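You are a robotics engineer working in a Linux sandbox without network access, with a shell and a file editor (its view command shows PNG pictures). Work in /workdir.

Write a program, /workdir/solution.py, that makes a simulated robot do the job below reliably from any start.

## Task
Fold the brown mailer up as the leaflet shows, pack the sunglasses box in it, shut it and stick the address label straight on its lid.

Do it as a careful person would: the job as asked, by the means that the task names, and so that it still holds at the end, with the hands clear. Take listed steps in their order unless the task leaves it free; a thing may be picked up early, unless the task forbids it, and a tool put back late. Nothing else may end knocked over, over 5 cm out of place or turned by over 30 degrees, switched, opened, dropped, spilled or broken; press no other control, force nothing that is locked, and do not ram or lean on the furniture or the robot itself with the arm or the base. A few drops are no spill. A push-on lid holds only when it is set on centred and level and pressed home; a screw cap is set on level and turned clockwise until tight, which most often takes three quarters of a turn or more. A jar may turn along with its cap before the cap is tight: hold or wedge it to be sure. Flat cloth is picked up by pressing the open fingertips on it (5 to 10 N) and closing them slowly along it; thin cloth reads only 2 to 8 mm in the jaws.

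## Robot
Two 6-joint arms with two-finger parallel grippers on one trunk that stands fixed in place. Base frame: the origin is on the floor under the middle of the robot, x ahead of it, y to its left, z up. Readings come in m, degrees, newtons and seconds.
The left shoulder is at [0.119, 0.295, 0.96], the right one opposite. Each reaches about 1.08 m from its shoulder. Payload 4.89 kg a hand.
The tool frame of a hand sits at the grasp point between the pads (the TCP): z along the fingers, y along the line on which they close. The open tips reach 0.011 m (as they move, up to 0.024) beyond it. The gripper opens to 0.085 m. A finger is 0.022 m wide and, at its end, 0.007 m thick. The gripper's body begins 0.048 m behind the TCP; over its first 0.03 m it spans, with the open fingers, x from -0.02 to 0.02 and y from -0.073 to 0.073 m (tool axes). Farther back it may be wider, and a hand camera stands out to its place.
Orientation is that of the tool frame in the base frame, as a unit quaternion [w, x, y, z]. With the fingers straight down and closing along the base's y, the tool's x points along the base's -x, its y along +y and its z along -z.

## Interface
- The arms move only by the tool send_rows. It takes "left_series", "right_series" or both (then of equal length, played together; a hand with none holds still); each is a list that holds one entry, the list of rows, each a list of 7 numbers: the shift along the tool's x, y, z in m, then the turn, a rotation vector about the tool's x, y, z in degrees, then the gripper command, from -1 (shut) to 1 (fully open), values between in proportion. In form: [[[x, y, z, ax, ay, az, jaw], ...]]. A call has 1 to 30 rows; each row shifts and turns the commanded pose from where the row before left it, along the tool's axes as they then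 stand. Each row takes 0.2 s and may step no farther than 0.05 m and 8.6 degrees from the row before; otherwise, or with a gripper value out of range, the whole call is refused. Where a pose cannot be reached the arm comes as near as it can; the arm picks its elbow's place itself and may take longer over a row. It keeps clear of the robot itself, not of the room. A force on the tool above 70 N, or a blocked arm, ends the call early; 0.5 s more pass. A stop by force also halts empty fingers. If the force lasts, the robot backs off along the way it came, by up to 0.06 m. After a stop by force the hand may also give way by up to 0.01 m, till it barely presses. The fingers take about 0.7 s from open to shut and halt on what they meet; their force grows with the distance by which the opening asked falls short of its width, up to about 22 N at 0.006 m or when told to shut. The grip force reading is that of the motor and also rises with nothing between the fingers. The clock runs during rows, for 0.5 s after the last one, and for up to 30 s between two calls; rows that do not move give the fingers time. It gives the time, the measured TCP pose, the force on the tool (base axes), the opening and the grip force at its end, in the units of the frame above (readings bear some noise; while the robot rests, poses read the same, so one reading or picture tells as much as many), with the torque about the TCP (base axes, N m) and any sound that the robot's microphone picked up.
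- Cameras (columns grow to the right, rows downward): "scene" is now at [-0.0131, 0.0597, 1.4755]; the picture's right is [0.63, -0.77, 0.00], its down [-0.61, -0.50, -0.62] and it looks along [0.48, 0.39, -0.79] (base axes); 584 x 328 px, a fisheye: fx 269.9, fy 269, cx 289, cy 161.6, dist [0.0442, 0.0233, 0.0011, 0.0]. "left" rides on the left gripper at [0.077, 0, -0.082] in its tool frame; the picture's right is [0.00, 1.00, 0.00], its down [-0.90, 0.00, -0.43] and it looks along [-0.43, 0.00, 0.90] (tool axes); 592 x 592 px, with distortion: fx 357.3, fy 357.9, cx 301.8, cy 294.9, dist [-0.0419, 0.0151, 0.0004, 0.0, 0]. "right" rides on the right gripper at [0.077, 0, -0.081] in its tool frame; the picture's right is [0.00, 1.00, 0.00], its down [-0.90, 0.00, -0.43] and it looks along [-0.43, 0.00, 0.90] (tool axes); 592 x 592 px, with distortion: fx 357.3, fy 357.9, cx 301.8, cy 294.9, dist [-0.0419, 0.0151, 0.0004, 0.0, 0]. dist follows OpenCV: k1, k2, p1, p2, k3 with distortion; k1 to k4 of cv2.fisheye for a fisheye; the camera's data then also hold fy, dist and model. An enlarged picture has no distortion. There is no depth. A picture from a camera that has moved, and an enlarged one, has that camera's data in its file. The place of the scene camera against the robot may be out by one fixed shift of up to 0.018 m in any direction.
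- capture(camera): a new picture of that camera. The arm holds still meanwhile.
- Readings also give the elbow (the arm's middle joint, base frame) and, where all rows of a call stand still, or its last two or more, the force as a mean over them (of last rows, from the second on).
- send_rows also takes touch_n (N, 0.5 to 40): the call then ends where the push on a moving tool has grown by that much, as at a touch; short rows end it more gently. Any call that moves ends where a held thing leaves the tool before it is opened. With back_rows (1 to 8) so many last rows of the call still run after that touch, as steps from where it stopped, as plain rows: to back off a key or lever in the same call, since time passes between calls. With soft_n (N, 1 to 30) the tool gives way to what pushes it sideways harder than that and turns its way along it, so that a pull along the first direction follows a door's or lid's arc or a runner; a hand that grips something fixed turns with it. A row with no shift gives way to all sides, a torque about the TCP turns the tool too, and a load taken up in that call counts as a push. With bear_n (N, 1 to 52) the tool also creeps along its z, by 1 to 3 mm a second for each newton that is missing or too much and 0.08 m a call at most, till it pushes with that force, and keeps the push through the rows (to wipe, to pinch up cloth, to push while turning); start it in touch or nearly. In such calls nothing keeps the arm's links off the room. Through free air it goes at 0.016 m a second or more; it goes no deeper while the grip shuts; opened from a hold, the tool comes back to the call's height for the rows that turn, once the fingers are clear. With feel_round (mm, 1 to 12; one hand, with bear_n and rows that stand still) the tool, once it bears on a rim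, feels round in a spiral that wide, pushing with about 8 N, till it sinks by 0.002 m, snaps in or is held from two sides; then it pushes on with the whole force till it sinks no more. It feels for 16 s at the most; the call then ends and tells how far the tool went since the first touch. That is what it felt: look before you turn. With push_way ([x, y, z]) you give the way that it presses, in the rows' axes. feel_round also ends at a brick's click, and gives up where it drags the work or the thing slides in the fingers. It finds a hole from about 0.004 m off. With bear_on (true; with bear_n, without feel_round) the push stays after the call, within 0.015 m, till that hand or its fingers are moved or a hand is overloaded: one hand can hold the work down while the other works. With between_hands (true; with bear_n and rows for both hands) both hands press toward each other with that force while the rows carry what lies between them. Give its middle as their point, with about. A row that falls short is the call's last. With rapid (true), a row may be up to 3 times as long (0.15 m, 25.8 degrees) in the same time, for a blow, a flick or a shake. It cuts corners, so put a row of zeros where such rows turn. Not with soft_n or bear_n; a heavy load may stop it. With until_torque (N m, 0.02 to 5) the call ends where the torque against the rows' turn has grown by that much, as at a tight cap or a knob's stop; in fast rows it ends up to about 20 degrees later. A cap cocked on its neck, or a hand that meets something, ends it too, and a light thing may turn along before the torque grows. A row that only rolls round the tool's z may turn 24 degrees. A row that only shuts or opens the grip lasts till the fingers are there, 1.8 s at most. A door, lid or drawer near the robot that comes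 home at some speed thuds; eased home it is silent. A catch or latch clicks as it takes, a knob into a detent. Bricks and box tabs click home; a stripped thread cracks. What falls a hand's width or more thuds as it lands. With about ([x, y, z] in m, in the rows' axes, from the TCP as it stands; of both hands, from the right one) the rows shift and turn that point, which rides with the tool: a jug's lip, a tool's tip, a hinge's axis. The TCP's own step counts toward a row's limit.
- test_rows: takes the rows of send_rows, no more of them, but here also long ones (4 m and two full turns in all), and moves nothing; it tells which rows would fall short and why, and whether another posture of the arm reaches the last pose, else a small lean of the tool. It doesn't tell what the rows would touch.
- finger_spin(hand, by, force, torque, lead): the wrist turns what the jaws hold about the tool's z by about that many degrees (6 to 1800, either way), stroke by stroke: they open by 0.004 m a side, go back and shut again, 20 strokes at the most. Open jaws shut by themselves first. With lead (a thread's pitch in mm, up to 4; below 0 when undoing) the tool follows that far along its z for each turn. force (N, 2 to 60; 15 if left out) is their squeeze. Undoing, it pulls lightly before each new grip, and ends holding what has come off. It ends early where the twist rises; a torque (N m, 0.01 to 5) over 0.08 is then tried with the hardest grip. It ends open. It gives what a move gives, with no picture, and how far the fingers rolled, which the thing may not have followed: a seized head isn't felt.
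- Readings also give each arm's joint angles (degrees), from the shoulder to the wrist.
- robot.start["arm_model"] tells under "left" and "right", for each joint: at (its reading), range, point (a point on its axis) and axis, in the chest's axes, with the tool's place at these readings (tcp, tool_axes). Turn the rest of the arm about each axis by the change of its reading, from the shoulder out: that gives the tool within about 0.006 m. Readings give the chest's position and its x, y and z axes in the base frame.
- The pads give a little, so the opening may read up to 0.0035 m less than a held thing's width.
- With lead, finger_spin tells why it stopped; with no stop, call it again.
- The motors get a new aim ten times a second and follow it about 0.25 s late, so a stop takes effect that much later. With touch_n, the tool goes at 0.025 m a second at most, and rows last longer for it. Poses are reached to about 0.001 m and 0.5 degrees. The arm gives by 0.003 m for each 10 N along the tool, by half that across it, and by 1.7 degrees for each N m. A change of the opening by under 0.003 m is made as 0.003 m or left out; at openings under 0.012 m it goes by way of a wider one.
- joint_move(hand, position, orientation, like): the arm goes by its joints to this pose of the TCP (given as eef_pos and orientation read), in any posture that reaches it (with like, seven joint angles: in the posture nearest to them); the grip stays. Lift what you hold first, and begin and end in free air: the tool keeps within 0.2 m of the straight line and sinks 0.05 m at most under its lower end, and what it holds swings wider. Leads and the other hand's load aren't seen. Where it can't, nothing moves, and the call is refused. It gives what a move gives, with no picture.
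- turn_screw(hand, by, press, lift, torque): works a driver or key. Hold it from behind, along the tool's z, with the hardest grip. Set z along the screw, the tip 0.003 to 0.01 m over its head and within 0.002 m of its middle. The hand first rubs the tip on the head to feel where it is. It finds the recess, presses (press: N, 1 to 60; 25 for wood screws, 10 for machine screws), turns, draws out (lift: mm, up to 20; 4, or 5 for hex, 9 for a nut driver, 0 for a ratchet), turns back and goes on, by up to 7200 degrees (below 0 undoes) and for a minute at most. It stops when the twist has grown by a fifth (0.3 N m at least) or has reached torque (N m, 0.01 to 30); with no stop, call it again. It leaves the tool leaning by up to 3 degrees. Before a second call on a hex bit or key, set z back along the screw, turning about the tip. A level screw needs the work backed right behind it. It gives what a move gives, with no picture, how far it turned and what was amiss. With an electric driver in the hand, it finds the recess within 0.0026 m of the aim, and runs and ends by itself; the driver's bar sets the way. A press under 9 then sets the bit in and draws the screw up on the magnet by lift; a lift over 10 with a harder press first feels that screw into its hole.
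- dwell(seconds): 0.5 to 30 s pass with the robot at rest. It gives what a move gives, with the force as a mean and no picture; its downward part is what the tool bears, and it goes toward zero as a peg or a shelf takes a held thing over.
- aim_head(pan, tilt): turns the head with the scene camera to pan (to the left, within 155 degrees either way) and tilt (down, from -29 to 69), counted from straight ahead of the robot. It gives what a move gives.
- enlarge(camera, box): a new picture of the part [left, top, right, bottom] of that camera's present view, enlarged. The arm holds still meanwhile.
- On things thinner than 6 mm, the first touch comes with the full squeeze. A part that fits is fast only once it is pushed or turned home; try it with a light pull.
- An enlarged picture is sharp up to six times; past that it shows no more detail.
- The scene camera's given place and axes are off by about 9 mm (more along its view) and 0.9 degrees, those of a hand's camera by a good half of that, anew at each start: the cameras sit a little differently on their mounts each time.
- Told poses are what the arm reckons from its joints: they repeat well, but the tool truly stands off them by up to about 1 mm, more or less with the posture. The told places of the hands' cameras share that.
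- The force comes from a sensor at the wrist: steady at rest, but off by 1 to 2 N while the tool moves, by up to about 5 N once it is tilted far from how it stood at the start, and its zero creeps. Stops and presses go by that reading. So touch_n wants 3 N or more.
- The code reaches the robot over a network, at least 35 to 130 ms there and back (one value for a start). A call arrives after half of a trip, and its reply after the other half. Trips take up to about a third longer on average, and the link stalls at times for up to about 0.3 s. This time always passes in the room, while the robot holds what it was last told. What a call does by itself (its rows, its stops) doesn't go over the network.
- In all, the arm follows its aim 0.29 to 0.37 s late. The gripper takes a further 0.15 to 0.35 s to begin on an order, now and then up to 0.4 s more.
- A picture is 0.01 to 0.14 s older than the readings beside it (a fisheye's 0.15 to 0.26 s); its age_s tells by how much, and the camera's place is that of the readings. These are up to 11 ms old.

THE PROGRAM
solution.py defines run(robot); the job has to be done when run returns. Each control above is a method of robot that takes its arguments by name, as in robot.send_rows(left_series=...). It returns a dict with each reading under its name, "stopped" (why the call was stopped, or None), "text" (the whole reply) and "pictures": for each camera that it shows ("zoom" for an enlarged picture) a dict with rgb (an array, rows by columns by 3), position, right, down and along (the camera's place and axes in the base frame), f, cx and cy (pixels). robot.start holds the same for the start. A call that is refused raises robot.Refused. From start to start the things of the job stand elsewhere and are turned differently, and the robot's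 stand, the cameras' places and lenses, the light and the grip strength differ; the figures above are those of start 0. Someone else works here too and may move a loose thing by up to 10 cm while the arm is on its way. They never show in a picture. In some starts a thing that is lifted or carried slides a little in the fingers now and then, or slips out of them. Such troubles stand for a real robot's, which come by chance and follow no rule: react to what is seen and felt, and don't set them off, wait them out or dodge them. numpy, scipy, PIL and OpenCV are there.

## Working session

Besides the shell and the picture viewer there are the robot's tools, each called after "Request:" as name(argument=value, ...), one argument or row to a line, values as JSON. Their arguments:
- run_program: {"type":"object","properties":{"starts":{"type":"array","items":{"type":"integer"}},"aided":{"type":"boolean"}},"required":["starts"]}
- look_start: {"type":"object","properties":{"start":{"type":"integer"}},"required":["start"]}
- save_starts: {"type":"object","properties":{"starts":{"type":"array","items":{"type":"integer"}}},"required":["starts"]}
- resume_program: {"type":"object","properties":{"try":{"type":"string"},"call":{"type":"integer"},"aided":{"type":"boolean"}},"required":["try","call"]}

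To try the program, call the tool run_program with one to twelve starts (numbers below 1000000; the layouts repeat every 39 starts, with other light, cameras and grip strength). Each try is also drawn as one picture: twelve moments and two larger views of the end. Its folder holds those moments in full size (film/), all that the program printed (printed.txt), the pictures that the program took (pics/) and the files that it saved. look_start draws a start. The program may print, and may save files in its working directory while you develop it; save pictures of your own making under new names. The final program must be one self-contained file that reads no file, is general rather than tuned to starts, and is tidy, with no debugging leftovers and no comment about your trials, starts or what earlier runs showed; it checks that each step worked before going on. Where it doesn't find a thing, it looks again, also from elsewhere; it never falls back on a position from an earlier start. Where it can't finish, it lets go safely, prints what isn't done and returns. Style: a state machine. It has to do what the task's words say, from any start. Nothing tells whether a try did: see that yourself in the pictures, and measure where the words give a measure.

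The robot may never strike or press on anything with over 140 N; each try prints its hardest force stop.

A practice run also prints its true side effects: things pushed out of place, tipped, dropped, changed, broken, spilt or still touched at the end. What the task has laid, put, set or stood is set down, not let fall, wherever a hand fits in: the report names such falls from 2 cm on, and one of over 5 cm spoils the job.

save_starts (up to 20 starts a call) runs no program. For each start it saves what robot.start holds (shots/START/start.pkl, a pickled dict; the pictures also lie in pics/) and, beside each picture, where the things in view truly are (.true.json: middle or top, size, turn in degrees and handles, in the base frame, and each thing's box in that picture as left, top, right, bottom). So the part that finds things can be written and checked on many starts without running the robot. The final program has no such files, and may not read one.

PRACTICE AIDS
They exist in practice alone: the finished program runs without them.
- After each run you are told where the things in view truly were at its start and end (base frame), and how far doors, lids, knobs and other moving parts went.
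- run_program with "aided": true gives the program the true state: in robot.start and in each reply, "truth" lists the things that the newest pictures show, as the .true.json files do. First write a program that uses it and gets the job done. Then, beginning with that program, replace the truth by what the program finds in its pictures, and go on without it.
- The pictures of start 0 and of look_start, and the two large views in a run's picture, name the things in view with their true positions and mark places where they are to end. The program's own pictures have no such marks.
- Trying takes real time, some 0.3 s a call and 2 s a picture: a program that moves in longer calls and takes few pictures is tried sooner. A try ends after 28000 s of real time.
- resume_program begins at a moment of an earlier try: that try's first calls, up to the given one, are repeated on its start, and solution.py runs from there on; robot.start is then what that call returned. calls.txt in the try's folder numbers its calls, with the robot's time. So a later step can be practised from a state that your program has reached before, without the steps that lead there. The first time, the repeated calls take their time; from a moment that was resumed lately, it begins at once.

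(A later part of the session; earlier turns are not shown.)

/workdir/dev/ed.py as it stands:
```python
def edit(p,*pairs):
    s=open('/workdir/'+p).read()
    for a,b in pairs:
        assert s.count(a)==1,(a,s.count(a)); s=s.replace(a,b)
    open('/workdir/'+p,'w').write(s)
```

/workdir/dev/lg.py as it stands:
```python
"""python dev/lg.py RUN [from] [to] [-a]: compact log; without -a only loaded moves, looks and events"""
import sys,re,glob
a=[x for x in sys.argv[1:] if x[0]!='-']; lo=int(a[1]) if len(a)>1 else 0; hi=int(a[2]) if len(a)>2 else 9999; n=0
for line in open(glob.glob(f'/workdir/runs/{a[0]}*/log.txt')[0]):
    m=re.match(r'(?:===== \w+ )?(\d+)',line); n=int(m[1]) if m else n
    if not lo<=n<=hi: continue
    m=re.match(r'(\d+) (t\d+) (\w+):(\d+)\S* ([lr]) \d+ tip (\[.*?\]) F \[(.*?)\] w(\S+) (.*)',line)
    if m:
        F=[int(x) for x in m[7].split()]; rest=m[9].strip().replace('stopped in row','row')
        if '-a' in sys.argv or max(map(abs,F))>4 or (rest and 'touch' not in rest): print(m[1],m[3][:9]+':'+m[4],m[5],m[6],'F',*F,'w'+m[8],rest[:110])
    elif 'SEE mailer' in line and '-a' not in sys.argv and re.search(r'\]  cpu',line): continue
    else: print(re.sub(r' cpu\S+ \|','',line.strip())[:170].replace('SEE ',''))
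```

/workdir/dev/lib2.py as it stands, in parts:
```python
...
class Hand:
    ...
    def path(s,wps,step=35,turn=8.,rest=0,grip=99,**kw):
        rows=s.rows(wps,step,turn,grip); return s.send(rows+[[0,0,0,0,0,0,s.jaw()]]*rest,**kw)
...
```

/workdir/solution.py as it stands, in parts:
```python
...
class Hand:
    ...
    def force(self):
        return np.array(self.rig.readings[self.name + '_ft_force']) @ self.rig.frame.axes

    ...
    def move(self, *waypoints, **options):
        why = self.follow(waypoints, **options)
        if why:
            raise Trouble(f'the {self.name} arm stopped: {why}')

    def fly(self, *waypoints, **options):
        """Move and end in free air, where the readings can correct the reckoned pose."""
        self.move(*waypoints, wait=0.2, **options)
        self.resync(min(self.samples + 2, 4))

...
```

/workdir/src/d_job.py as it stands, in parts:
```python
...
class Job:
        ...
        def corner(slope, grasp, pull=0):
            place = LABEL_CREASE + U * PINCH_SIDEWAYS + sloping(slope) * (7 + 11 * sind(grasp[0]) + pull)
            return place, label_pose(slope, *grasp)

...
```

```bash
cd /workdir && grep -n "def \|^class " src/d_job.py | head -150
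```

```text
4:def pushing(crease, flat, upright, radius, angles, pose):
15:def raising(crease, flat, size, overlap, angles, pose):
30:def sloping(angle):
35:def label_pose(slope, skew, camera_side):
42:def astride_tuck(lid, tuck, reach):
44:    def along(angle):
78:class Job:
84:    def __init__(self, robot):
93:    def work(self):
108:    def staged(self, step):
115:    def free_hands(self):
131:    def recover(self):
163:    def give_up(self, visits):
182:    def place_mailer(self, frame):
185:    def measure(self, *doubtful):
193:    def look(self, *doubtful):
198:    def displaced(self):
202:    def hover(self, hand, *waypoints, anywhere=False):
214:    def height(self):
218:    def hold_down(self, hand, place, pose, force=30):
224:    def stand_off(self, distance=660):
232:    def sight(self, place, swing, distance):
238:    def seek(self, place, find):
249:    def survey(self):
262:        def find_things():
275:    def over_box(self, waypoint):
285:    def box_top(self):
288:    def shove_box(self, shift):
301:    def make_room(self):
309:    def align(self):
328:    def over_blank(self, spot, pose):
336:    def slide_blank(self, place, raised):
349:    def turn_blank(self, turn, raised):
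369:    def lift_back(self):
376:        def lifting(*angles):
402:    def raise_back(self):
407:        def pose(angle):
410:        def by_tuck(*angles):
413:        def by_wall(radius, *angles):
448:    def raise_front(self):
452:        def pose(angle):
455:        def folding(*angles):
479:    def take_hold(self):
499:    def let_go(self):
506:    def carry(self, goal, way=0, detour=0):
526:    def present_side(self):
539:    def fold_ears(self):
542:        def back_pose(angle):
548:            def folding(*angles):
563:    def raise_side(self):
581:    def roll_side(self):
585:        def outer_finger(u, z, lean, gap):
588:        def through(*places):
621:    def crease_tuck(self):
624:        def on_tuck(u, angle, gap):
648:    def fold_wing(self):
653:        def folding(*angles):
683:    def face_front(self):
697:    def way_to_zone(self):
701:    def fetch_box(self):
708:    def pick_box(self):
712:        def across():
732:    def packed(self):
736:    def pack(self):
743:        def box_at(v, z):
768:    def square_wings(self):
784:    def shut(self):
788:        def leaning(angle):
791:        def on_lid(lid, lean, gap=0):
796:        def astride(lid, tuck, reach):
825:    def room_for(self, place, pose):
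836:    def peel_label(self):
840:        def corner(slope, grasp, pull=0):
844:        def approach(grasp):
848:        def merit(grasp):
881:    def stick_label(self):
897:        def laying(slope, corner_slope, lift=0):
918:    def rub_label(self):
936:def edge_points(polygons):
947:def next_move(blank, goal, free, box, feeder, shoulder):
960:    def crowding(room, points):
984:def run(robot):
```

```bash
cd /workdir && sed -n 1,260p src/d_job.py
```

```text
# ---------------------------------------------------------------- paths of the fingers

def pushing(crease, flat, upright, radius, angles, pose):
    """Waypoints that push a flap round its crease; it points along flat at 0 degrees and along upright at 90."""
    waypoints = []
    for angle in angles:
        now = pose(angle) if callable(pose) else pose
        along, face = flat * cosd(angle) + upright * sind(angle), upright * cosd(angle) - flat * sind(angle)
        depth = CARD / 2 + abs(face @ tool_axes(now)[:, :2]) @ (11, 7)
        waypoints.append((crease + along * radius - face * depth, now))
    return waypoints


def raising(crease, flat, size, overlap, angles, pose):
    """Waypoints that carry a flap's free edge on the fingers' side, then push with their tips once it is steeper."""
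    waypoints = []
    for angle in angles:
        now = pose(angle) if callable(pose) else pose
        across, closing, forward = tool_axes(now).T
        along, face = flat * cosd(angle) + UP * sind(angle), UP * cosd(angle) - flat * sind(angle)
        if forward @ face < 0:
            edge = crease + along * size - face * (CARD / 2 + 7 * abs(closing @ face))
            waypoints.append((edge - 11 * np.sign(across @ face) * across + forward * overlap, now))
        else:
            waypoints += pushing(crease, flat, UP, size - overlap, [angle], now)
    return waypoints


def sloping(angle):
    """The way along a sheet that rises toward the front at this angle."""
    return np.array([0, -cosd(angle), sind(angle)])


def label_pose(slope, skew, camera_side):
    """Jaws that hold such a sheet by its faces, the wrist swung to the left in its plane by skew."""
    forward = sind(skew) * U - cosd(skew) * sloping(slope)
    across = camera_side * (cosd(skew) * U + sind(skew) * sloping(slope))
    return attitude_of(np.c_[across, np.cross(forward, across), forward], 0)


def astride_tuck(lid, tuck, reach):
    """A point on the outside of the lid near its front edge, and one on the outside of the tuck flap."""
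    def along(angle):
        return np.array([0, -sind(angle), cosd(angle)])

    corner = np.array([0, 59, 64.2]) + 114.9 * along(lid)
    return (corner - 30 * along(lid) + CARD / 2 * along(lid - 90),
            corner + reach * along(lid + tuck) + CARD / 2 * along(lid + tuck - 90))


# ---------------------------------------------------------------- the job

# Working places in the bench frame, whose origin is the table's front right corner.
OVERHANG_PLACE = (-464, 35)
SIDE_PLACE = (-485, 101)
PACKING_PLACE = (-444, 165)
PICKING_ZONES = {'left': ((-215, 55), (-160, 95)), 'right': ((-225, 55), (-215, 95))}
BLANK_ROOM = -217

FIRST_STATE = 'survey'
STAGING = {**dict.fromkeys(('lift_back', 'raise_back', 'raise_front'), 'align'),
           **dict.fromkeys(('fold_ears', 'raise_side', 'roll_side', 'crease_tuck', 'fold_wing'), 'present_side'),
           **dict.fromkeys(('fetch_box', 'square_wings'), 'face_front')}
TASKS = (('folding the mailer', 'fetch_box'), ('packing the sunglasses box', 'square_wings'), ('shutting the mailer', 'peel_label'),
         ('sticking the label on', 'done'))
VIEWPOINTS = ((-85, 470), (0, 520), (85, 470))
SQUARE_ENOUGH = 3
RAISED = 13
LONGEST_SLIDE = 130
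UPRIGHT = 86
GENTLE_GRIP = 2.5
GRIP_DEPTH = 14
LABEL_PLACE = np.array([15.0, 1.5, 65.0])
PINCH_SIDEWAYS = -35.0


class Job:
    """The state machine.  Each state is a method that does one step, checks it and names the next state.

    A state that meets trouble leads to recover, from there to the state that lays the mailer ready, and back.
    """

    def __init__(self, robot):
        self.rig = Rig(robot)
        self.eyes = Eyes(self.rig)
        self.near = self.far = self.bench = self.free = None
        self.mailer = self.station = self.box = self.feeder = None
        self.folds = dict.fromkeys(CREASES, 0)
        self.step, self.side = FIRST_STATE, 0
        self.pinch = self.load = self.grasp = None

    def work(self):
        state, visits = FIRST_STATE, Counter()
        while state != 'done':
            visits[state, self.side] += 1
            if visits[state, self.side] > (8 if state == 'recover' else 5):
                return self.give_up(visits)
            if state != 'recover' and state not in STAGING.values():
                self.step = state
            try:
                state = getattr(self, state)()
            except (Trouble, self.rig.robot.Refused) as trouble:
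                print(f'{state}: {trouble}')
                state = 'recover'
        print('The mailer is folded, packed, shut and labelled.')

    def staged(self, step):
        """Go on to a step by way of the state that lays the mailer ready for it."""
        self.step = step
        return STAGING.get(step, step)

    # -- trouble

    def free_hands(self):
        """Let go of the mailer and back away from it; the sunglasses box or the label stays in the hand."""
        if self.load == 'box' and self.near.squeeze < GENTLE_GRIP / 2:
            self.load = None
        for hand in (self.far, self.near):
            hand.lead_with()
            hand.resync()
            hand.carrying = False
            if hand is self.near and self.pinch is not None:
                self.rig.frame = self.mailer
                self.let_go()
            if hand.tip[2] < 250:
                if (hand.width > 1 or not hand.pinning) and not (self.load and hand is self.near):
                    hand.grip(min(FULL_GAP, hand.gap + 14), wait=0.4)
                hand.withdraw(200)

    def recover(self):
        """Free the hands, find the things again and take the interrupted step up anew."""
        if self.step == 'survey':
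            for hand in self.rig.hands:
                hand.resync()
                hand.fly((self.rig.frame.into(hand.shoulder + (340, 0, 80)), attitude(hand.pose[0] - self.rig.frame.yaw)))
            return 'survey'
        self.free_hands()
        self.stand_off(740)
        if self.load:
            return 'pack' if self.load == 'box' else 'stick_label'
        side = self.side
        doubtful = {'lift_back': ['back'], 'raise_back': ['back'], 'raise_front': ['back', 'front'], 'shut': ['lid', 'tuck'],
                    'crease_tuck': ['tuck'], 'fold_wing': [('wing', side)],
                    'raise_side': [('outer', side), ('top', side)], 'roll_side': [('outer', side), ('top', side), ('inner', side)]}
        self.seek(self.mailer.centre, lambda: self.measure(*doubtful.get(self.step, ())))
        if self.step in ('make_room', 'fetch_box', 'pick_box', 'pack'):
            if self.step == 'pack' and self.packed():
                return self.staged('square_wings')
            self.box = self.seek(self.box.centre, lambda: self.eyes.find_box(self.eyes.around(self.bench.out(WORK_AREA)), self.bench))
            return self.staged('make_room' if self.step == 'make_room' else 'fetch_box')
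        if self.step in ('peel_label', 'stick_label'):
            self.feeder = self.seek(self.feeder.centre, lambda: self.eyes.feeder(self.feeder))
            return 'peel_label'
        if self.step == 'shut':
            return self.staged('square_wings')
        if self.step == 'lift_back' and self.folds['back'] > RAISED:
            return self.staged('raise_back')
        if self.step == 'roll_side' and self.folds['top', side] < 20:
            return self.staged('raise_side')
        return self.staged(self.step)

    def give_up(self, visits):
        reached = {state for state, _ in visits}
        print('Not done:', ', '.join(task for task, following in TASKS if following not in reached))
        if self.bench is None:
            return
        try:
            self.free_hands()
            if self.load == 'box':
                hand, self.rig.frame = self.near, self.bench
                place = np.array([*PICKING_ZONES[hand.name][0], 0])
                hand.fly(hand.above(280), (place + UP * 280, attitude(hand.easiest(0, 180))), (place + UP * 60,))
                hand.feel((place + UP * 5,))
                hand.grip(FULL_GAP, wait=0.6)
                hand.withdraw(200)
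        except (Trouble, self.rig.robot.Refused) as trouble:
            print(f'The hands could not be cleared: {trouble}')

    # -- looking

    def place_mailer(self, frame):
        self.mailer = self.rig.frame = frame

    def measure(self, *doubtful):
        """Measure the mailer's place and creases afresh; tell how far off it was."""
        names = [hand.name for hand in self.rig.hands if not hand.pinning] + ['scene']
        frame, self.folds = self.eyes.mailer(self.mailer, self.folds, doubtful, names)
        distance, turn = self.mailer.offset(frame)
        self.place_mailer(frame)
        return distance + 3 * turn

    def look(self, *doubtful):
        """Measure in the middle of a step, which cannot go on if the mailer has moved far."""
        if self.measure(*doubtful) > 30:
            raise Trouble('the mailer has moved')

    def displaced(self):
        distance, turn = self.mailer.offset(self.station)
        return distance > 22 or turn > 7

    def hover(self, hand, *waypoints, anywhere=False):
        """Fly to a place over the mailer and look from there, following it if it has been moved."""
        for _ in range(4):
            hand.fly(*waypoints)
            still = self.measure() < 15
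            if not anywhere and self.displaced():
                break
            if still:
                return
            waypoints = hand.above(self.height() + 20), (at_height(waypoints[-1][0], self.height() + 20),), waypoints[-1]
        raise Trouble('the mailer has been moved')

    def height(self):
        """A height at which the fingertips pass over all of the mailer and the things beside it."""
        return max(130, mailer_plates(self.folds)[..., 2].max() + 20)

    def hold_down(self, hand, place, pose, force=30):
        hand.lead_with()
        self.hover(hand, (place + wristward(pose) * 130, pose, 0))
        hand.pin(place, pose, force=force)
        self.look()

    def stand_off(self, distance=660):
        """Take the far hand out of the way, to where it sees the mailer; only the left one has room to swing out."""
        hand, self.rig.frame, target = self.far, self.mailer, UP * 40
        if self.bench:
            target = self.mailer.into(self.bench.out((*SIDE_PLACE, 40)))
        toward = bearing(self.mailer.into(hand.shoulder) - target) - (24 if hand.side < 0 else 0)
        hand.fly(hand.above(200), hand.sighting(target, distance, attitude(toward, 40, toward)), step=45)

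    def sight(self, place, swing, distance):
        """Bring the near hand's camera over a place in the base frame."""
        hand, target = self.near, self.rig.frame.into(place)
        home = bearing(self.rig.frame.into(hand.shoulder) - target)
        hand.fly(hand.above(300), hand.sighting(target, distance, attitude(home + swing, 8, home)), step=45)

    def seek(self, place, find):
        """Look at a place from one side after another, keeping clear of the wall, until a thing is found."""
        x, y, _ = self.bench.into(place)
        for swing, distance in VIEWPOINTS[1:] + VIEWPOINTS[:1]:
            self.sight(self.bench.out((min(x, -340), max(y, 100), 40)), swing, distance)
            try:
                return find()
            except Lost as lost:
                print(f'{lost}; looking again')
        raise Trouble('looking from other sides did not help')

    def survey(self):
        """Find the blank, calibrate the cameras on it, then find the table's corner and the other things."""
        self.place_mailer(self.eyes.find_blank())
        self.near, self.far = sorted(self.rig.hands, key=lambda hand: length(hand.shoulder - self.mailer.centre))
        self.stand_off()
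        blank, views = self.mailer.out(BLANK), []
        for viewpoint in VIEWPOINTS:
            self.sight(self.mailer.out(V * 70), *viewpoint)
            views += self.eyes.around(blank, 300, (self.near.name, 'scene'))
        views += self.eyes.around(blank, 200, [self.far.name])
        self.place_mailer(self.eyes.calibrate(views, self.mailer))
        self.bench = bench = self.eyes.bench(views, self.mailer)
```

```bash
cd /workdir && sed -n 780,990p src/d_job.py
```

```text
                hand.move((spot,), step=4, wait=1)
                hand.fly((beside,), before, ((0, -120, 200), attitude(270)))
        return 'shut'

    def shut(self):
        """Bring the lid down, bend the tuck flap in behind the front wall and press the lid home."""
        hand, helper, side = self.near, self.far, self.far.side

        def leaning(angle):
            return attitude(90 - 90 * hand.side, angle, 90)

        def on_lid(lid, lean, gap=0):
            face = np.array([0, cosd(lid), sind(lid)])
            into = -hand.finger * tool_axes(leaning(lean))[:, 1] @ face
            return astride_tuck(lid, 0, 0)[0] + face * 7 * max(0, into, -into * (gap < 10)), leaning(lean), gap

        def astride(lid, tuck, reach):
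            place, other = astride_tuck(lid, tuck, reach)
            span = other - place
            return place, leaning(np.degrees(np.arctan2(span[2], -span[1]))), length(span)

        self.hold_down(helper, np.array([side * 103, 0, WALL_TOP - 5]), sided(side, 180, 30, 180), force=15)
        hand.lead_with(leaning(0), V)
        hand.fly(((0, -60, 290),), ((0, 95, 270), leaning(14), 0), on_lid(-12, 28))
        hand.move(*[on_lid(lid, np.interp(lid, (0, 48), (30, 45))) for lid in arc(-12, 48, step=5)], step=8, wait=0.4)
        if helper.force[2] < 7:
            raise Trouble('the mailer has slid from under the finger')
        hand.move(on_lid(48, 45, astride(48, 40, 42)[2]), astride(48, 40, 42), grip=15)
        hand.move(*[astride(48, tuck, np.interp(tuck, (70, 100), (42, 32))) for tuck in arc(40, 116, step=6)], grip=4, wait=0.6)
        hand.move(*[astride(lid, 116, 32) for lid in arc(48, 69, step=3)], wait=0.4)
        hand.move((*astride(69, 116, 32)[:2], 55), on_lid(69, 0, 55), grip=6, turn=6, wait=0.2)
        hand.move(*[on_lid(lid, 0, 55) for lid in arc(69, 89, step=3)], wait=0.4)
        hand.press(12)
        hand.withdraw(200)
        helper.withdraw()
        self.stand_off(740)
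        self.folds.update(lid=91, tuck=89)
        self.measure('lid')
        if self.folds['lid'] < 84:
            raise Trouble('the lid is not shut')
        self.folds['lid'] = 91
        return 'peel_label'

    # -- the label

    def room_for(self, place, pose):
        """The least of the near arm's play and its distances from the table, the wall beside it and the shut mailer."""
        axes = self.rig.frame.axes @ tool_axes(pose)
        rods, room = self.near.links(self.rig.frame.out(place) - axes[:, 2] * tip_reach(0), axes)
        for one, other, radius in rods:
            points = np.linspace(one, other, 12)
            x, y, z = self.bench.into(points).T
            from_mailer = np.linalg.norm(np.maximum(abs(self.mailer.into(points)) - (101, 61, WALL_TOP), 0), axis=1)
            room = min(room, np.min([-x - 8, np.maximum(z, -y), from_mailer]) - radius)
        return room

    def peel_label(self):
        """Pinch a corner of the label's free strip, turn it upright and draw the label off the feeder."""
        hand = self.near

        def corner(slope, grasp, pull=0):
            place = LABEL_CREASE + U * PINCH_SIDEWAYS + sloping(slope) * (7 + 11 * sind(grasp[0]) + pull)
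            return place, label_pose(slope, *grasp)

        def approach(grasp):
            return [(corner(47, grasp)[0] + shift, label_pose(slope, *grasp)) for slope, shift in (
                (70, (-10, -45, 125)), (70, (-5, -40, 55)), (47, (0, -45, 8)), (47, (0, -4, -2)))]

        def merit(grasp):
            path = approach(grasp) + [corner(65, grasp), corner(97, grasp), corner(90, grasp, 110)]
            return min(25, *(self.room_for(*waypoint) for waypoint in path)) - grasp[0] / 20 + grasp[1]

        self.rig.frame = self.feeder
        grasp = max(((skew, camera_side) for skew in range(0, 60, 5) for camera_side in SIDES), key=merit)
        high, low, before_strip, astride = approach(grasp)
        hand.lead_with()
        for waypoints in ((hand.above(220), (*high, 54)), (low,)):
            hand.fly(*waypoints)
            before, self.feeder = self.feeder, self.eyes.feeder(self.feeder)
            self.rig.frame = self.feeder
            if before.offset(self.feeder)[0] > 12:
                return 'peel_label'
        hand.fly(before_strip, step=20)
        hand.fly(astride, step=20)
        unloaded = hand.force
        hand.move((*corner(47, grasp), 0), grip=6, wait=1)
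        hand.move(*[corner(slope, grasp) for slope in arc(47, 97, step=5)], turn=5, wait=0.6)
        self.rig.frame = self.feeder.moved(y=np.clip(0.4 * (hand.force[1] - unloaded[1] + 1), 0, 4))
        hand.move(corner(97, grasp), wait=0.4)
        for pull in range(4, 33, 4):
            hand.move(corner(97, grasp, pull), step=2, wait=0.4)
            if pull >= 16 and hand.force[2] > unloaded[2] - 3.5:
                break
        else:
            hand.move(corner(97, grasp), step=2)
            raise Trouble('the label does not come off the feeder')
        place, pose = corner(90, grasp, pull)
        hand.fly((place + (0, 20, 50), pose), (place + (0, 20, 100),), step=8)
        self.load, self.grasp = 'label', grasp
        return 'stick_label'

    def stick_label(self):
        """Lay the label down from its far edge, then hold it with one finger while the glued one comes off."""
        hand, (skew, camera_side) = self.near, self.grasp
        self.rig.frame = self.mailer
        self.hover(hand, ((LABEL_PLACE[0] + PINCH_SIDEWAYS, 50, 205), label_pose(90, *self.grasp)), anywhere=True)
        tip, hanging = self.mailer.out(hand.tip), self.mailer.axes @ np.c_[U, -UP, V]
        place = tip + hanging @ (-PINCH_SIDEWAYS, 26 + 11 * sind(skew), 0)
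        try:
            place, axes = self.eyes.posed('label', 'pale', LABEL, place, hanging, (6, 6, 2, 3, 1, 6), names=(self.far.name, 'scene'))
        except Lost:
            self.load = None
            raise
        (sideways, down, _), slant = (place - tip) @ axes, bearing(axes[:, 0] @ hanging)
        skew += slant
        far_edge = LABEL_PLACE + (-sideways, LABEL_SIZE / 2, 0)

        def laying(slope, corner_slope, lift=0):
            crease = far_edge + sloping(slope) * LABEL_SIZE * 2 / 3
            place = crease + sloping(corner_slope) * (down - LABEL_SIZE / 6) + UP * lift
            return place, label_pose(corner_slope, skew, camera_side)

        hand.fly(laying(65, 65, 40), laying(45, 45, 22), step=20)
        self.look()
        hand.fly(laying(45, 45), step=4)
        hand.resync(2)
        hand.move(*[laying(slope, 45) for slope in arc(45, 1, step=4)], wait=0.4)
        hand.move(*[laying(1, slope, np.interp(slope, (55, 100), (0, -3))) for slope in arc(45, 110, step=6)], wait=1)
        place, pose = laying(1, 110, -3)
        hand.lead_with(pose, -V)
        hand.move((place, pose, 18), grip=5, wait=0.6)
        hand.press(6)
        hand.lead_with(pose, V)
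        hand.move((hand.tip - UP * 1.5, pose, 72), grip=3, wait=0.6)
        hand.withdraw(130)
        self.load = None
        return 'rub_label'

    def rub_label(self):
        """Press the label on all over and check how it lies."""
        hand = self.near
        hand.lead_with()
        self.hover(hand, (LABEL_PLACE + UP * 110, attitude(hand.easiest(90, 270)), 0), anywhere=True)
        for u, v in ((0, 0), (0, 1), (1, 1), (1, 0), (1, -1), (0, -1), (-1, -1), (-1, 0), (-1, 1)):
            spot = LABEL_PLACE + np.array([u, v, 0]) * LABEL_SIZE / 3
            hand.fly(hand.above(spot[2] + 10), (spot + UP * 10,), (spot + UP * 5,))
            hand.press(10)
        hand.fly(hand.above(100), (LABEL_PLACE + (0, -60, 220), None, FULL_GAP))
        self.look()
        _, axes = self.eyes.posed('label', 'pale', LABEL, self.mailer.out(LABEL_PLACE), self.mailer.axes, (8, 8, 1, 0.5, 0.5, 6))
        print(f'The label lies {abs(bearing(axes[:, 0] @ self.mailer.axes)):.1f} degrees from straight.')
        return 'done'


# ---------------------------------------------------------------- planning the blank's way

def edge_points(polygons):
    return np.unique(np.linspace(polygons, np.roll(polygons, 1, axis=1), 6).reshape(-1, 3), axis=0)


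BLANK_PIVOT = -52 * V
WORK_AREA = block((-650, 0, 0), (0, 430, 0))
FEEDER_BERTH = block((-75, -55, 0), (75, 100, 0))[0, 0]
PUSHING_HAND = edge_points(block((90, 236, 0), (124, 276, 0))[0])
BLANK_POINTS = edge_points(BLANK[:, 0])


def next_move(blank, goal, free, box, feeder, shoulder):
    """The first of the fewest turns and slides that lead the blank past the other things: (turn, place to slide to)."""
    error, bench, step = wrap(goal.yaw - blank.yaw), free.bench, 12
    if abs(error) < SQUARE_ENOUGH:
        return 0, goal.centre
    blank_room, hand_room = (free.room(box.out(BOX[0, 0]), feeder.out(corners)) for corners in (FEEDER[0, 0], FEEDER_BERTH))
    size = np.array([28, 30])
    cells = np.indices(size).reshape(2, -1).T
    here = np.clip((bench.into(blank.out(BLANK_PIVOT))[:2] - (-620, -40)) // step, 0, size - 1).astype(int)
    shifts = (cells - here) * step @ bench.axes.T[:2]
    between = [(cells[:, None] * (4 - part) + cells * part + 2) // 4 @ (size[1], 1) for part in (1, 2, 3, 4)]
    slides = 1 + np.linalg.norm(shifts[:, None] - shifts, axis=-1) / 300

    def crowding(room, points):
        """For each shift, a cost that grows as the shifted points come near something."""
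        column, row = np.moveaxis(free.cell_of(points + shifts[:, None]), -1, 0)
        return np.maximum(0, 1 - map_coordinates(room, [row, column], order=1, mode='nearest').min(axis=1) / 10) ** 2

    turns = np.linspace(0, error, int(np.ceil(abs(error) / 5)) + 1)
    frames = [blank.swung(BLANK_PIVOT, turn) for turn in turns]
    tipping = np.array([bench.into(frame.out(V * 55) + shifts)[:, 1] < 70 for frame in frames])
    risks = 99 * tipping + [crowding(blank_room, frame.out(BLANK_POINTS)) * 0.6 for frame in frames]
    remaining = np.empty_like(risks)
    remaining[-1] = np.linalg.norm(frames[-1].centre + shifts - goal.centre, axis=1) / 300
    for now in range(len(turns) - 2, -1, -1):
        hand = frames[now].out(PUSHING_HAND * (np.sign(error), 1, 1))
        too_far = np.linalg.norm((hand.mean(axis=0) + shifts - shoulder)[:, :2], axis=1) > 890
        by_turn = np.maximum.accumulate(risks[now + 1:now + 8]) + remaining[now + 1:now + 8]
        turning = 1 + 3 * crowding(hand_room, hand) + 99 * too_far + by_turn.min(axis=0)
        sliding = slides + np.max([risks[now][place] for place in between], axis=0) + turning
        remaining[now] = np.minimum(turning, sliding.min(axis=1))
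    here = here @ (size[1], 1)
    if turning[here] <= sliding[here].min():
        return turns[1 + by_turn[:, here].argmin()], None
    return 0, blank.centre + shifts[sliding[here].argmin()]


def run(robot):
    Job(robot).work()
```

```bash
cd /workdir && for r in 060_start171 060_start162 060_start177; do echo == $r; python dev/lg.py $r 300 500 -a | awk '/===== peel_label/{p=1} /===== rub_label/{p=0} p' | cut -c1-200 | head -40; done
```

```text
== 060_start171
===== peel_label 377
378 peel_labe:1750 r [-45 -71 207] F 2 0 0 w55.2 
381 feeder [-107 321 37] err -1.3 0.2 0.3
382 peel_labe:1750 r [-40 -67 138] F 3 0 1 w55.2 
385 feeder [-107 321 36] err -1.4 0.1 0.2
386 peel_labe:1755 r [-35 -72 93] F 4 0 1 w55.2 
387 peel_labe:1756 r [-35 -31 83] F 4 0 1 w55.2 
388 peel_labe:1758 r [-35 -27 86] F 4 3 3 w0.4 L=[-106 326 87 36]
389 peel_labe:1759 r [-35 -16 90] F 1 -4 1 w0.4 L=[-106 331 92 36]
390 peel_labe:1761 r [-35 -15 90] F 1 -3 1 w0.4 
391 peel_labe:1763 r [-35 -15 93] F 2 -4 0 w0.4 L=[-106 331 93 36]
392 peel_labe:1763 r [-35 -15 97] F 2 -4 0 w0.4 L=[-106 331 94 36]
393 peel_labe:1763 r [-35 -14 101] F 2 -1 0 w0.4 L=[-106 332 97 36]
394 peel_labe:1763 r [-35 -13 105] F 2 -1 0 w0.4 L=[-106 333 99 36]
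395 peel_labe:1770 r [-35 3 205] F 2 -1 0 w0.4 L=[-107 324 173 36]
===== stick_label 395
396 hover:1098 r [-19 50 206] F 2 -1 1 w0.4 L=[-440 216 172 16]
399 mailer [-442 162 16] err -0.5 -0.6 0.2 
401 posed (array([ 711.87842117, -258.38552572,  911.83704813]), array([[ 0.27735628, -0.00504529,  0.96075389 L=[-439 216 172 16]
402 stick_lab:1795 r [-22 -8 147] F 3 1 1 w0.4 L=[-431 173 118 10]
405 mailer [-442 162 16] err -0.3 -0.7 0.3  L=[-431 172 118 10]
406 stick_lab:1797 r [-22 -8 124] F 3 1 1 w0.4 M=[-442 165 1 16] B=[-446 171 21 16] L=[-432 181 101 13]
407 stick_lab:1799 r [-22 -27 79] F 3 1 1 w0.4 L=[-428 173 77 16]
408 stick_lab:1800 r [-22 -9 80] F 0 -3 4 w0.4 M=[-441 163 1 16] B=[-446 170 21 16] L=[-428 172 79 16] lid=92
409 stick_lab:1803 r [-21 -10 80] F 1 -3 4 w18.0 M=[-442 165 1 16] B=[-446 171 21 16] L=[-429 173 79 16]
410 stick_lab:1804 r [-22 -9 79] F 1 -3 5 w18.0 L=[-429 173 78 16]
411 stick_lab:1806 r [-23 9 72] F -1 1 7 w70.4 M=[-443 164 1 16] B=[-447 171 21 16] L=[-429 168 64 16] lid=91
412 stick_lab:1807 r [-80 24 129] F 1 -2 1 w72.4 
== 060_start162
===== peel_label 387
388 peel_labe:1750 l [-45 -69 203] F -1 3 1 w55.4 
391 feeder [-134 254 35] err -0.0 1.7 0.1
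392 peel_labe:1750 l [-40 -64 134] F 0 2 1 w55.4 
395 feeder [-134 254 35] err 0.0 1.7 0.1
396 peel_labe:1755 l [-36 -69 88] F -2 2 2 w55.4 
397 peel_labe:1756 l [-36 -28 79] F -1 3 2 w55.4 
398 peel_labe:1758 l [-36 -24 82] F -2 2 5 w0.4 L=[-133 257 87 35]
399 peel_labe:1759 l [-36 -17 85] F -1 -1 -1 w0.4 L=[-134 262 92 35]
400 peel_labe:1761 l [-36 -17 85] F -1 -1 0 w0.4 
401 peel_labe:1763 l [-35 -17 87] F 1 -2 -1 w0.4 
402 peel_labe:1763 l [-35 -17 91] F 1 -3 -1 w0.4 L=[-134 262 94 35]
403 peel_labe:1763 l [-36 -16 95] F 2 -2 -1 w0.4 L=[-133 262 96 35]
404 peel_labe:1763 l [-36 -14 100] F 1 0 -2 w0.4 L=[-134 264 98 35]
405 peel_labe:1763 l [-36 -14 104] F 1 2 -2 w0.4 L=[-134 264 100 35]
406 peel_labe:1763 l [-35 -13 107] F 1 1 -2 w0.4 L=[-134 264 101 34]
407 peel_labe:1763 l [-36 -13 111] F 1 1 -2 w0.4 L=[-135 264 103 35]
408 peel_labe:1763 l [-36 -13 115] F 1 1 -1 w0.4 L=[-134 264 105 35]
409 peel_labe:1770 l [-36 3 216] F 0 2 -1 w0.4 L=[-136 255 186 35]
===== stick_label 409
410 hover:1098 l [-20 49 203] F 0 1 -1 w0.4 L=[-396 186 173 -47]
413 mailer [-444 165 -48] err -0.2 0.7 0.1  L=[-397 185 173 -47]
415 posed (array([662.19115494, 375.96969736, 913.73809736]), array([[-0.04120455, -0.00618668,  0.99913158],
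cpu0.1 | L=[-396 186 173 -47]
416 stick_lab:1795 l [-20 -6 143] F -1 1 -2 w0.4 L=[-429 158 116 -53]
419 mailer [-444 165 -48] err 0.1 1.3 0.1 
420 stick_lab:1797 l [-19 -6 121] F -3 1 -2 w0.4 M=[-443 164 1 -48] B=[-438 168 21 -47] L=[-421 163 101 -49]
421 stick_lab:1799 l [-21 -25 75] F -2 2 -2 w0.4 L=[-429 155 76 -47]
422 stick_lab:1800 l [-20 -11 77] F 1 -1 4 w0.4 M=[-445 163 1 -48] B=[-439 168 21 -48] L=[-422 154 78 -48] lid=92
423 stick_lab:1803 l [-20 -11 75] F 2 0 -1 w17.6 M=[-446 161 1 -47] B=[-440 166 21 -47] L=[-423 152 76 -47] lid=91
424 stick_lab:1804 l [-19 -9 73] F 4 0 5 w17.6 L=[-423 152 74 -47]
425 stick_lab:1806 l [-20 6 64] F 2 1 2 w72.7 M=[-450 159 1 -47] B=[-444 163 21 -47] L=[-439 149 64 -47]
426 stick_lab:1807 l [-33 24 127] F 1 0 -2 w72.0 
== 060_start177
===== peel_label 356
357 peel_labe:1750 l [-53 -91 206] F 3 0 1 w55.6 
358 peel_labe:1750 l [-46 -71 206] F 3 0 1 w55.6 
361 feeder [-144 354 -32] err 1.9 1.2 -0.2
362 peel_labe:1750 l [-40 -67 137] F 3 1 2 w55.6 
365 feeder [-144 354 -32] err 1.9 1.0 -0.2
366 peel_labe:1755 l [-36 -72 91] F 4 1 0 w55.6 
367 peel_labe:1756 l [-36 -31 81] F 4 0 0 w55.6 
368 peel_labe:1758 l [-35 -27 85] F 4 1 3 w0.4 L=[-144 354 87 -32]
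369 peel_labe:1759 l [-35 -16 89] F 3 3 5 w0.4 L=[-136 354 92 -32]
370 peel_labe:1761 l [-35 -18 89] F 1 -2 3 w0.4 
371 peel_labe:1763 l [-35 -17 91] F 2 -4 1 w0.4 
372 peel_labe:1763 l [-35 -17 95] F 3 -2 2 w0.4 L=[-136 354 93 -32]
373 peel_labe:1763 l [-35 -16 99] F 3 -3 1 w0.4 L=[-136 354 95 -32]
374 peel_labe:1763 l [-35 -14 105] F 3 2 1 w0.4 L=[-134 357 98 -32]
375 peel_labe:1770 l [-35 2 205] F 2 1 1 w0.4 L=[-143 358 170 -32]
===== stick_label 375
376 hover:1098 l [-20 49 205] F 2 2 2 w0.4 L=[-395 184 170 -49]
379 mailer [-445 163 -49] err 0.8 1.9 0.3  L=[-398 182 170 -50]
381 posed (array([697.53515948, 335.42069522, 910.56927694]), array([[-0.08103796, -0.00329806,  0.99670556],
cpu0.1 | L=[-397 183 170 -50]
382 stick_lab:1795 l [-21 -9 146] F 3 2 1 w0.4 L=[-432 159 116 -55]
385 mailer [-445 163 -49] err 1.1 2.2 0.6  L=[-432 158 116 -55]
386 stick_lab:1797 l [-21 -8 124] F 3 1 0 w0.4 M=[-446 162 1 -50] B=[-440 168 21 131] L=[-422 163 100 -51]
387 stick_lab:1799 l [-20 -27 79] F 3 2 1 w0.4 L=[-430 154 77 -49]
388 stick_lab:1800 l [-21 -9 81] F 1 0 7 w0.4 M=[-448 162 1 -50] B=[-441 167 21 131] L=[-425 154 78 -49]
389 stick_lab:1803 l [-21 -9 80] F 1 1 2 w17.5 M=[-450 160 1 -48] B=[-444 165 21 132] L=[-427 152 76 -48] tuck=89
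390 stick_lab:1804 l [-21 -8 79] F 1 1 6 w17.5 L=[-427 152 75 -48] tuck=88
391 stick_lab:1806 l [-20 8 73] F 0 3 6 w72.8 B=[-444 166 21 132] L=[-437 153 64 -48]
392 stick_lab:1807 l [-74 24 130] F 1 2 2 w72.4 
```

```bash
cd /workdir; ls; ls runs 2>/dev/null | tail -5
```

```text
4-Table top z=0.740. UR5e arms + Robotiq 2F-85. Two families: table square to robot (front edge x~0.45-0.55, mailer y~-0.2; starts 2,3,4,8,10,15,18,19,23,25,28-31)
5:or table at 45 deg (mailer ~(0.65,0.35)). Left of mailer: wooden board w/ small parts (must not disturb); behind: leaflet; right: black block with label (top z .815, 100x100, overhangs), teal box 155x54x36.
6:Leaflet: 1 flat, 2 front+back walls up, 3 ears in, 4 outer side walls up, 5 inner walls rolled in (tabs in slots), 6 lid wings+tuck folded, 7 shut (wings+tuck inside), 8 label on lid (drawn ~20mm right of the centre)
7-## Blank geometry (mm; u right, v toward lid; truth yaw = direction of +u), thickness 3
8-base u+-98.3 v+-59; front wall hinge v=-59 to -122, u+-95, notch r11; ears hinge u+-95 to +-150, |v| 62.5..119.5 (chamfer to 104 at tip)
9-back wall 59..121.7; lid 121.7..236.6, wing hinges u+-87.3 to +-142 (v 124..232); tuck 236.6..296, u+-83
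10-outer wall 98.3..161.3 (v+-60.5); top ..168.3; inner wall ..230.5 (v+-55..53.5), tabs to 233 at |v| 21..41; slots |u| 90..95, |v| 19..44
11-## dev tools
12-dev/cam.py (project/load/rect), dev/lib0.py
--
29-## Table frame (dev only: origin at rightmost 'ear grip' truth; dev/tb.pkl {start:(origin,yaw)}, missing 3,18)
30:board right edge t~30 (front n~-135), leaflet bottom n>=290, label block from t~500 (n 50..250), teal box from t~510 (n -130..100), table right edge t~730 + wall. arm bases: A: L(-111..-211,-373..-424) R(383..483,-967..-1018); B: L(-277..-377,-553..-603) R(463..563,same)
31-initial blank yaw rel. table -52..+114. reach D<=.925 vertical, .99 (15deg lean to arm), 1.03 (25), 1.06 (35)
32-## DESIGN (current)
33-drag blank to rho=0, base centre ~40mm from the table's front edge (front wall + side flaps' front edges overhang). Back wall first: near arm pries tuck edge then hooks, far arm pins leaning 60 to front. Front wall: far arm works, near pins.
34-ears/sides: own-side arm works, other pins. Best pusher = x-face of shut fingers (flat 37mm).
35-## ctx2 ideas
36-- pin with OPEN jaws on far arm's own side flap (u=+-195) for back wall (no roof problem); push at tuck edge all the way to 135 (lid hinge stays elastic)
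--
--
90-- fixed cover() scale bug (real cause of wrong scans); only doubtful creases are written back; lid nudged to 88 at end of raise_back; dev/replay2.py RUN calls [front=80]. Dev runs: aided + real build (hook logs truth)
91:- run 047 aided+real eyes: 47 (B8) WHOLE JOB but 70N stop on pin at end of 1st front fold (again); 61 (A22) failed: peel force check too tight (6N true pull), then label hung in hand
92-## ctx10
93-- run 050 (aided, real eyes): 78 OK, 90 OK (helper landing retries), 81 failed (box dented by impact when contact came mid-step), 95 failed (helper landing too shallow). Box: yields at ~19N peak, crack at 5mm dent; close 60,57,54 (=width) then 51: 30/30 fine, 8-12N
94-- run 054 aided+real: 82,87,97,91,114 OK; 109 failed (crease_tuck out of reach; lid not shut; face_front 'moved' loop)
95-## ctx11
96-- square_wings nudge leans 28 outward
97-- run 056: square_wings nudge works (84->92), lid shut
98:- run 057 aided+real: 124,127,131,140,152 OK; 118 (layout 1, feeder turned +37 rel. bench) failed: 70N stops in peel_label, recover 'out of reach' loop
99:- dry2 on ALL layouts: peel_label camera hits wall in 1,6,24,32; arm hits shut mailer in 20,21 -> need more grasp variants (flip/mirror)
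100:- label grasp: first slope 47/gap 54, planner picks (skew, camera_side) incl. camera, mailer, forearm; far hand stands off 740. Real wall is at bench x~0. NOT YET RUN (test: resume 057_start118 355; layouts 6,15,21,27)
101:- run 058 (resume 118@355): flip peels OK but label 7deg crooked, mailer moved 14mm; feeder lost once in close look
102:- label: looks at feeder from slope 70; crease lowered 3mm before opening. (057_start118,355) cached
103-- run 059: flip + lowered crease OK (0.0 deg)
__pycache__
dev
pics
runs
shots
solution.py
src
start0
060_start180
060_start183
060_start184
060_start188
060_start189
```

```bash
cd /workdir && python - <<'E'
import sys; sys.path.insert(0,'dev')
from ed import edit
edit('src/d_job.py',
("""        hand.fly(before_strip, step=20)
        hand.fly(astride, step=20)
        unloaded = hand.force
""","""        unloaded = hand.force
        hand.fly(before_strip, step=20)
        hand.fly(astride, step=20)
"""),
("""                break
        else:
            hand.move(corner(97, grasp), step=2)
""","""                break
        if hand.force[2] < unloaded[2] - 8:
            hand.move(corner(97, grasp), step=2)
"""))
E
python dev/build.py final && wc solution.py && awk 'length>130' solution.py | wc -l; awk '{print length}' solution.py | sort -n | tail -3; cat dev/build.py
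```

```text
 1878 10697 90912 solution.py
5
133
134
136
"""python dev/build.py final | fake|real [run-folder state-file-prefix] [stop=STATE] [extra=FILE]"""
import sys,glob,base64,re,os
os.chdir('/workdir'); a=[x for x in sys.argv[1:] if '=' not in x]; o=dict(x.split('=') for x in sys.argv[1:] if '=' in x)
eyes=['dev/tbl2.py','dev/fake_eyes.py'] if a[0]=='fake' else ['src/c_vision.py']
src=''.join(open(f).read() for f in ['src/a_geometry.py','src/b_hand.py',*eyes,'src/d_job.py'])
if a[0]!='final':
    if 'extra' in o: src+=open(o['extra']).read()
    names=re.findall(r'    def (\w+)\(self\):',src[src.index('class Job'):]); names=[n for n in dict.fromkeys(names) if f"'{n}'" in src]
    h=open('dev/hook.py').read().replace('RESUME = None','STATES = %r\nRESUME = None'%names)
    if len(a)>1:
        f,=glob.glob(f'runs/{a[1]}*/state_{a[2]}*.pkl'); n,st=re.search(r'state_(\d+)_(\w+)\.pkl',f).groups()
        h=h.replace('RESUME = None','RESUME = %r'%((int(n),o.get('state',st),base64.b64encode(open(f,'rb').read()).decode()),)); print('resume',f.split('/')[1],int(n),st)
    if 'stop' in o: h=h.replace('STOP_AT = None','STOP_AT = %r'%o['stop'])
    src+=h
open('solution.py','w').write(src); compile(src,'solution.py','exec')
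```

```bash
cd /workdir && cat src/a_geometry.py
```

```text
"""Fold the mailer, pack the sunglasses box in it, shut it and stick the label on its lid.

Lengths are in mm and angles in degrees.  Places are given in frames that lie on the table top.
In the mailer's frame u runs to its right, v toward its lid and z up, from the middle of its floor.
"""
import re
from collections import Counter, namedtuple

import cv2
import numpy as np
from scipy.linalg import block_diag
from scipy.ndimage import distance_transform_edt, map_coordinates
from scipy.spatial.transform import Rotation

TABLE_HEIGHT = 740.0
U, V, UP = np.eye(3)
SIDES = (-1, 1)


class Trouble(Exception):
    """A step did not go as it should."""


class Lost(Trouble):
    """A thing does not show in the pictures."""


# ---------------------------------------------------------------- geometry

def sind(angle):
    return np.sin(np.radians(angle))


def cosd(angle):
    return np.cos(np.radians(angle))


def wrap(angle, period=360):
    return (angle + period / 2) % period - period / 2


def heading(angle):
    return np.array([cosd(angle), sind(angle), 0.0])


def bearing(vector):
    return np.degrees(np.arctan2(vector[1], vector[0]))


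def length(vector):
    return float(np.linalg.norm(vector))


def turned(vector):
    """The rotation matrix of a rotation vector."""
    return Rotation.from_rotvec(vector, degrees=True).as_matrix()


def arc(*angles, step=8):
    """Angles that run from each of the given ones to the next."""
    return np.concatenate([np.linspace(a, b, int(abs(b - a) / step) + 2) for a, b in zip(angles, angles[1:])])


def at_height(point, z):
    return np.array([point[0], point[1], z])


class Frame:
    """A place and a turn on the table top."""

    def __init__(self, centre, yaw):
        self.centre = at_height(centre, TABLE_HEIGHT)
        self.yaw = float(yaw)
        self.axes = turned(UP * yaw)

    def out(self, points):
        return self.centre + np.asarray(points, float) @ self.axes.T

    def into(self, points):
        return (np.asarray(points, float) - self.centre) @ self.axes

    def moved(self, x=0.0, y=0.0, turn=0.0):
        return Frame(self.out((x, y, 0)), self.yaw + turn)

    def swung(self, pivot, turn):
        return self.moved(*(pivot - turned(UP * turn) @ pivot)[:2], turn)

    def offset(self, other):
        """How far the other frame lies off, and by how much it is turned."""
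        return length(other.centre - self.centre), abs(wrap(other.yaw - self.yaw))


def attitude(camera, lean=0.0, toward=0.0):
    """A tool that points down, its camera toward one bearing and its wrist leaning toward another."""
    return np.array([camera, lean * cosd(toward), lean * sind(toward)])


def sided(side, camera, lean, toward):
    """An attitude as given for the mailer's left side, mirrored for its right."""
    return attitude(camera, lean, toward) if side < 0 else attitude(180 - camera, lean, 180 - toward)


def tool_axes(pose):
    return turned([-pose[2], pose[1], 0]) @ turned(UP * pose[0]) @ np.diag([1.0, -1.0, -1.0])


def attitude_of(axes, camera_near):
    wrist = -axes[:, 2]
    level = length(wrist[:2])
    lean = np.degrees(np.arctan2(level, wrist[2])) * wrist[:2] / max(level, 1e-9)
    camera = bearing(turned([lean[1], -lean[0], 0]) @ axes[:, 0])
    return np.array([camera_near + wrap(camera - camera_near), *lean])


def wristward(pose):
    return -tool_axes(pose)[:, 2]


# ---------------------------------------------------------------- the things

def both_ways(outline, flip):
    """An outline together with its mirror image."""
    return list(outline) + [(u * flip[0], v * flip[1]) for u, v in outline[::-1]]


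def mailer_panels():
    """For each panel: the one it hangs on, a point and the axis of its crease, and its flat outline."""
    across, along = (-1, 1), (1, -1)
    panels = {
        'floor': (None, None, None, both_ways([(98.7, -59.6), (98.7, 59.6)], across)),
        'front': ('floor', -59.6 * V, -U, both_ways([(94.5, -122), (94.5, -59.6)], across)),
        'back': ('floor', 59.6 * V, U, both_ways([(94.5, 59.6), (94.5, 122)], across)),
        'lid': ('back', 122 * V, U, both_ways([(86.3, 122), (86.3, 236.2)], across)),
        'tuck': ('lid', 236.2 * V, U, both_ways([(82.4, 236.2), (82.4, 275), (76.4, 288.3), (62.4, 294.1)], across)),
    }
    ear = [(94.5, 63.3), (150, 63.3), (150, 104.8), (123, 119.2), (94.5, 119.2)]
    wing = [(86.3, 124.8), (90, 124.8), (112.4, 135.2), (127.6, 152), (140.7, 175), (140.7, 212.8), (86.3, 230.6)]
    for side in SIDES:
        for name, parent, crease, outline in (
                ('front ear', 'front', 94.5, [(u, -v) for u, v in ear]),
                ('back ear', 'back', 94.5, ear),
                ('outer', 'floor', 98.7, both_ways([(98.7, 61), (162.6, 61)], along)),
                ('top', ('outer', side), 162.6, both_ways([(162.6, 56.4), (169.6, 56.4)], along)),
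                ('inner', ('top', side), 169.6, both_ways([(169.6, 55.4), (230.1, 54)], along)),
                ('wing', 'lid', 86.3, wing)):
            panels[name, side] = (parent, side * crease * U, -side * V, [(side * u, v) for u, v in outline])
    return panels


PANELS = mailer_panels()
CREASES = list(PANELS)[1:]
CARD = 3.0
WALL_TOP = 66.0
BOX_SIZE = np.array([155.0, 54.0, 36.0])
LABEL_SIZE = 100.0
LABEL_CREASE = np.array([0.0, -LABEL_SIZE / 6, 75.0])


def mailer_plates(folds):
    """The under and upper face of each panel, eight corners each, with the creases at these angles."""
    placed, plates = {}, []
    for name, (parent, point, axis, outline) in PANELS.items():
        axes, shift = placed.get(parent, (np.eye(3), np.zeros(3)))
        if folds.get(name):
            crease, fold = point + UP * CARD / 3, turned(axis * folds[name])
            axes, shift = axes @ fold, shift + axes @ (crease - fold @ crease)
        placed[name] = axes, shift
        corners = outline + outline[-1:] * (8 - len(outline))
        plates.append(np.array([[(u, v, z) for u, v in corners] for z in (0, CARD)]) @ axes.T + shift)
    return np.array(plates)


def block(low, high):
    """A block between two corners, in the form of the mailer's plates."""
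    corners = [(low[0], low[1]), (high[0], low[1]), (high[0], high[1]), (low[0], high[1])]
    return np.array([[[(x, y, z) for x, y in corners] for z in (low[2], high[2])]], float)


BOX = block(BOX_SIZE * (-0.5, -0.5, 0), BOX_SIZE * (0.5, 0.5, 1))
LABEL = block((-LABEL_SIZE / 2, -LABEL_SIZE / 2, -0.2), (LABEL_SIZE / 2, LABEL_SIZE / 2, 0.2))
FEEDER = block((-57, -20, 0), (57, 86, 74))
TABLE = block((-2000, 0, -29), (0, 2000, 0))
BLANK = mailer_plates({})
```

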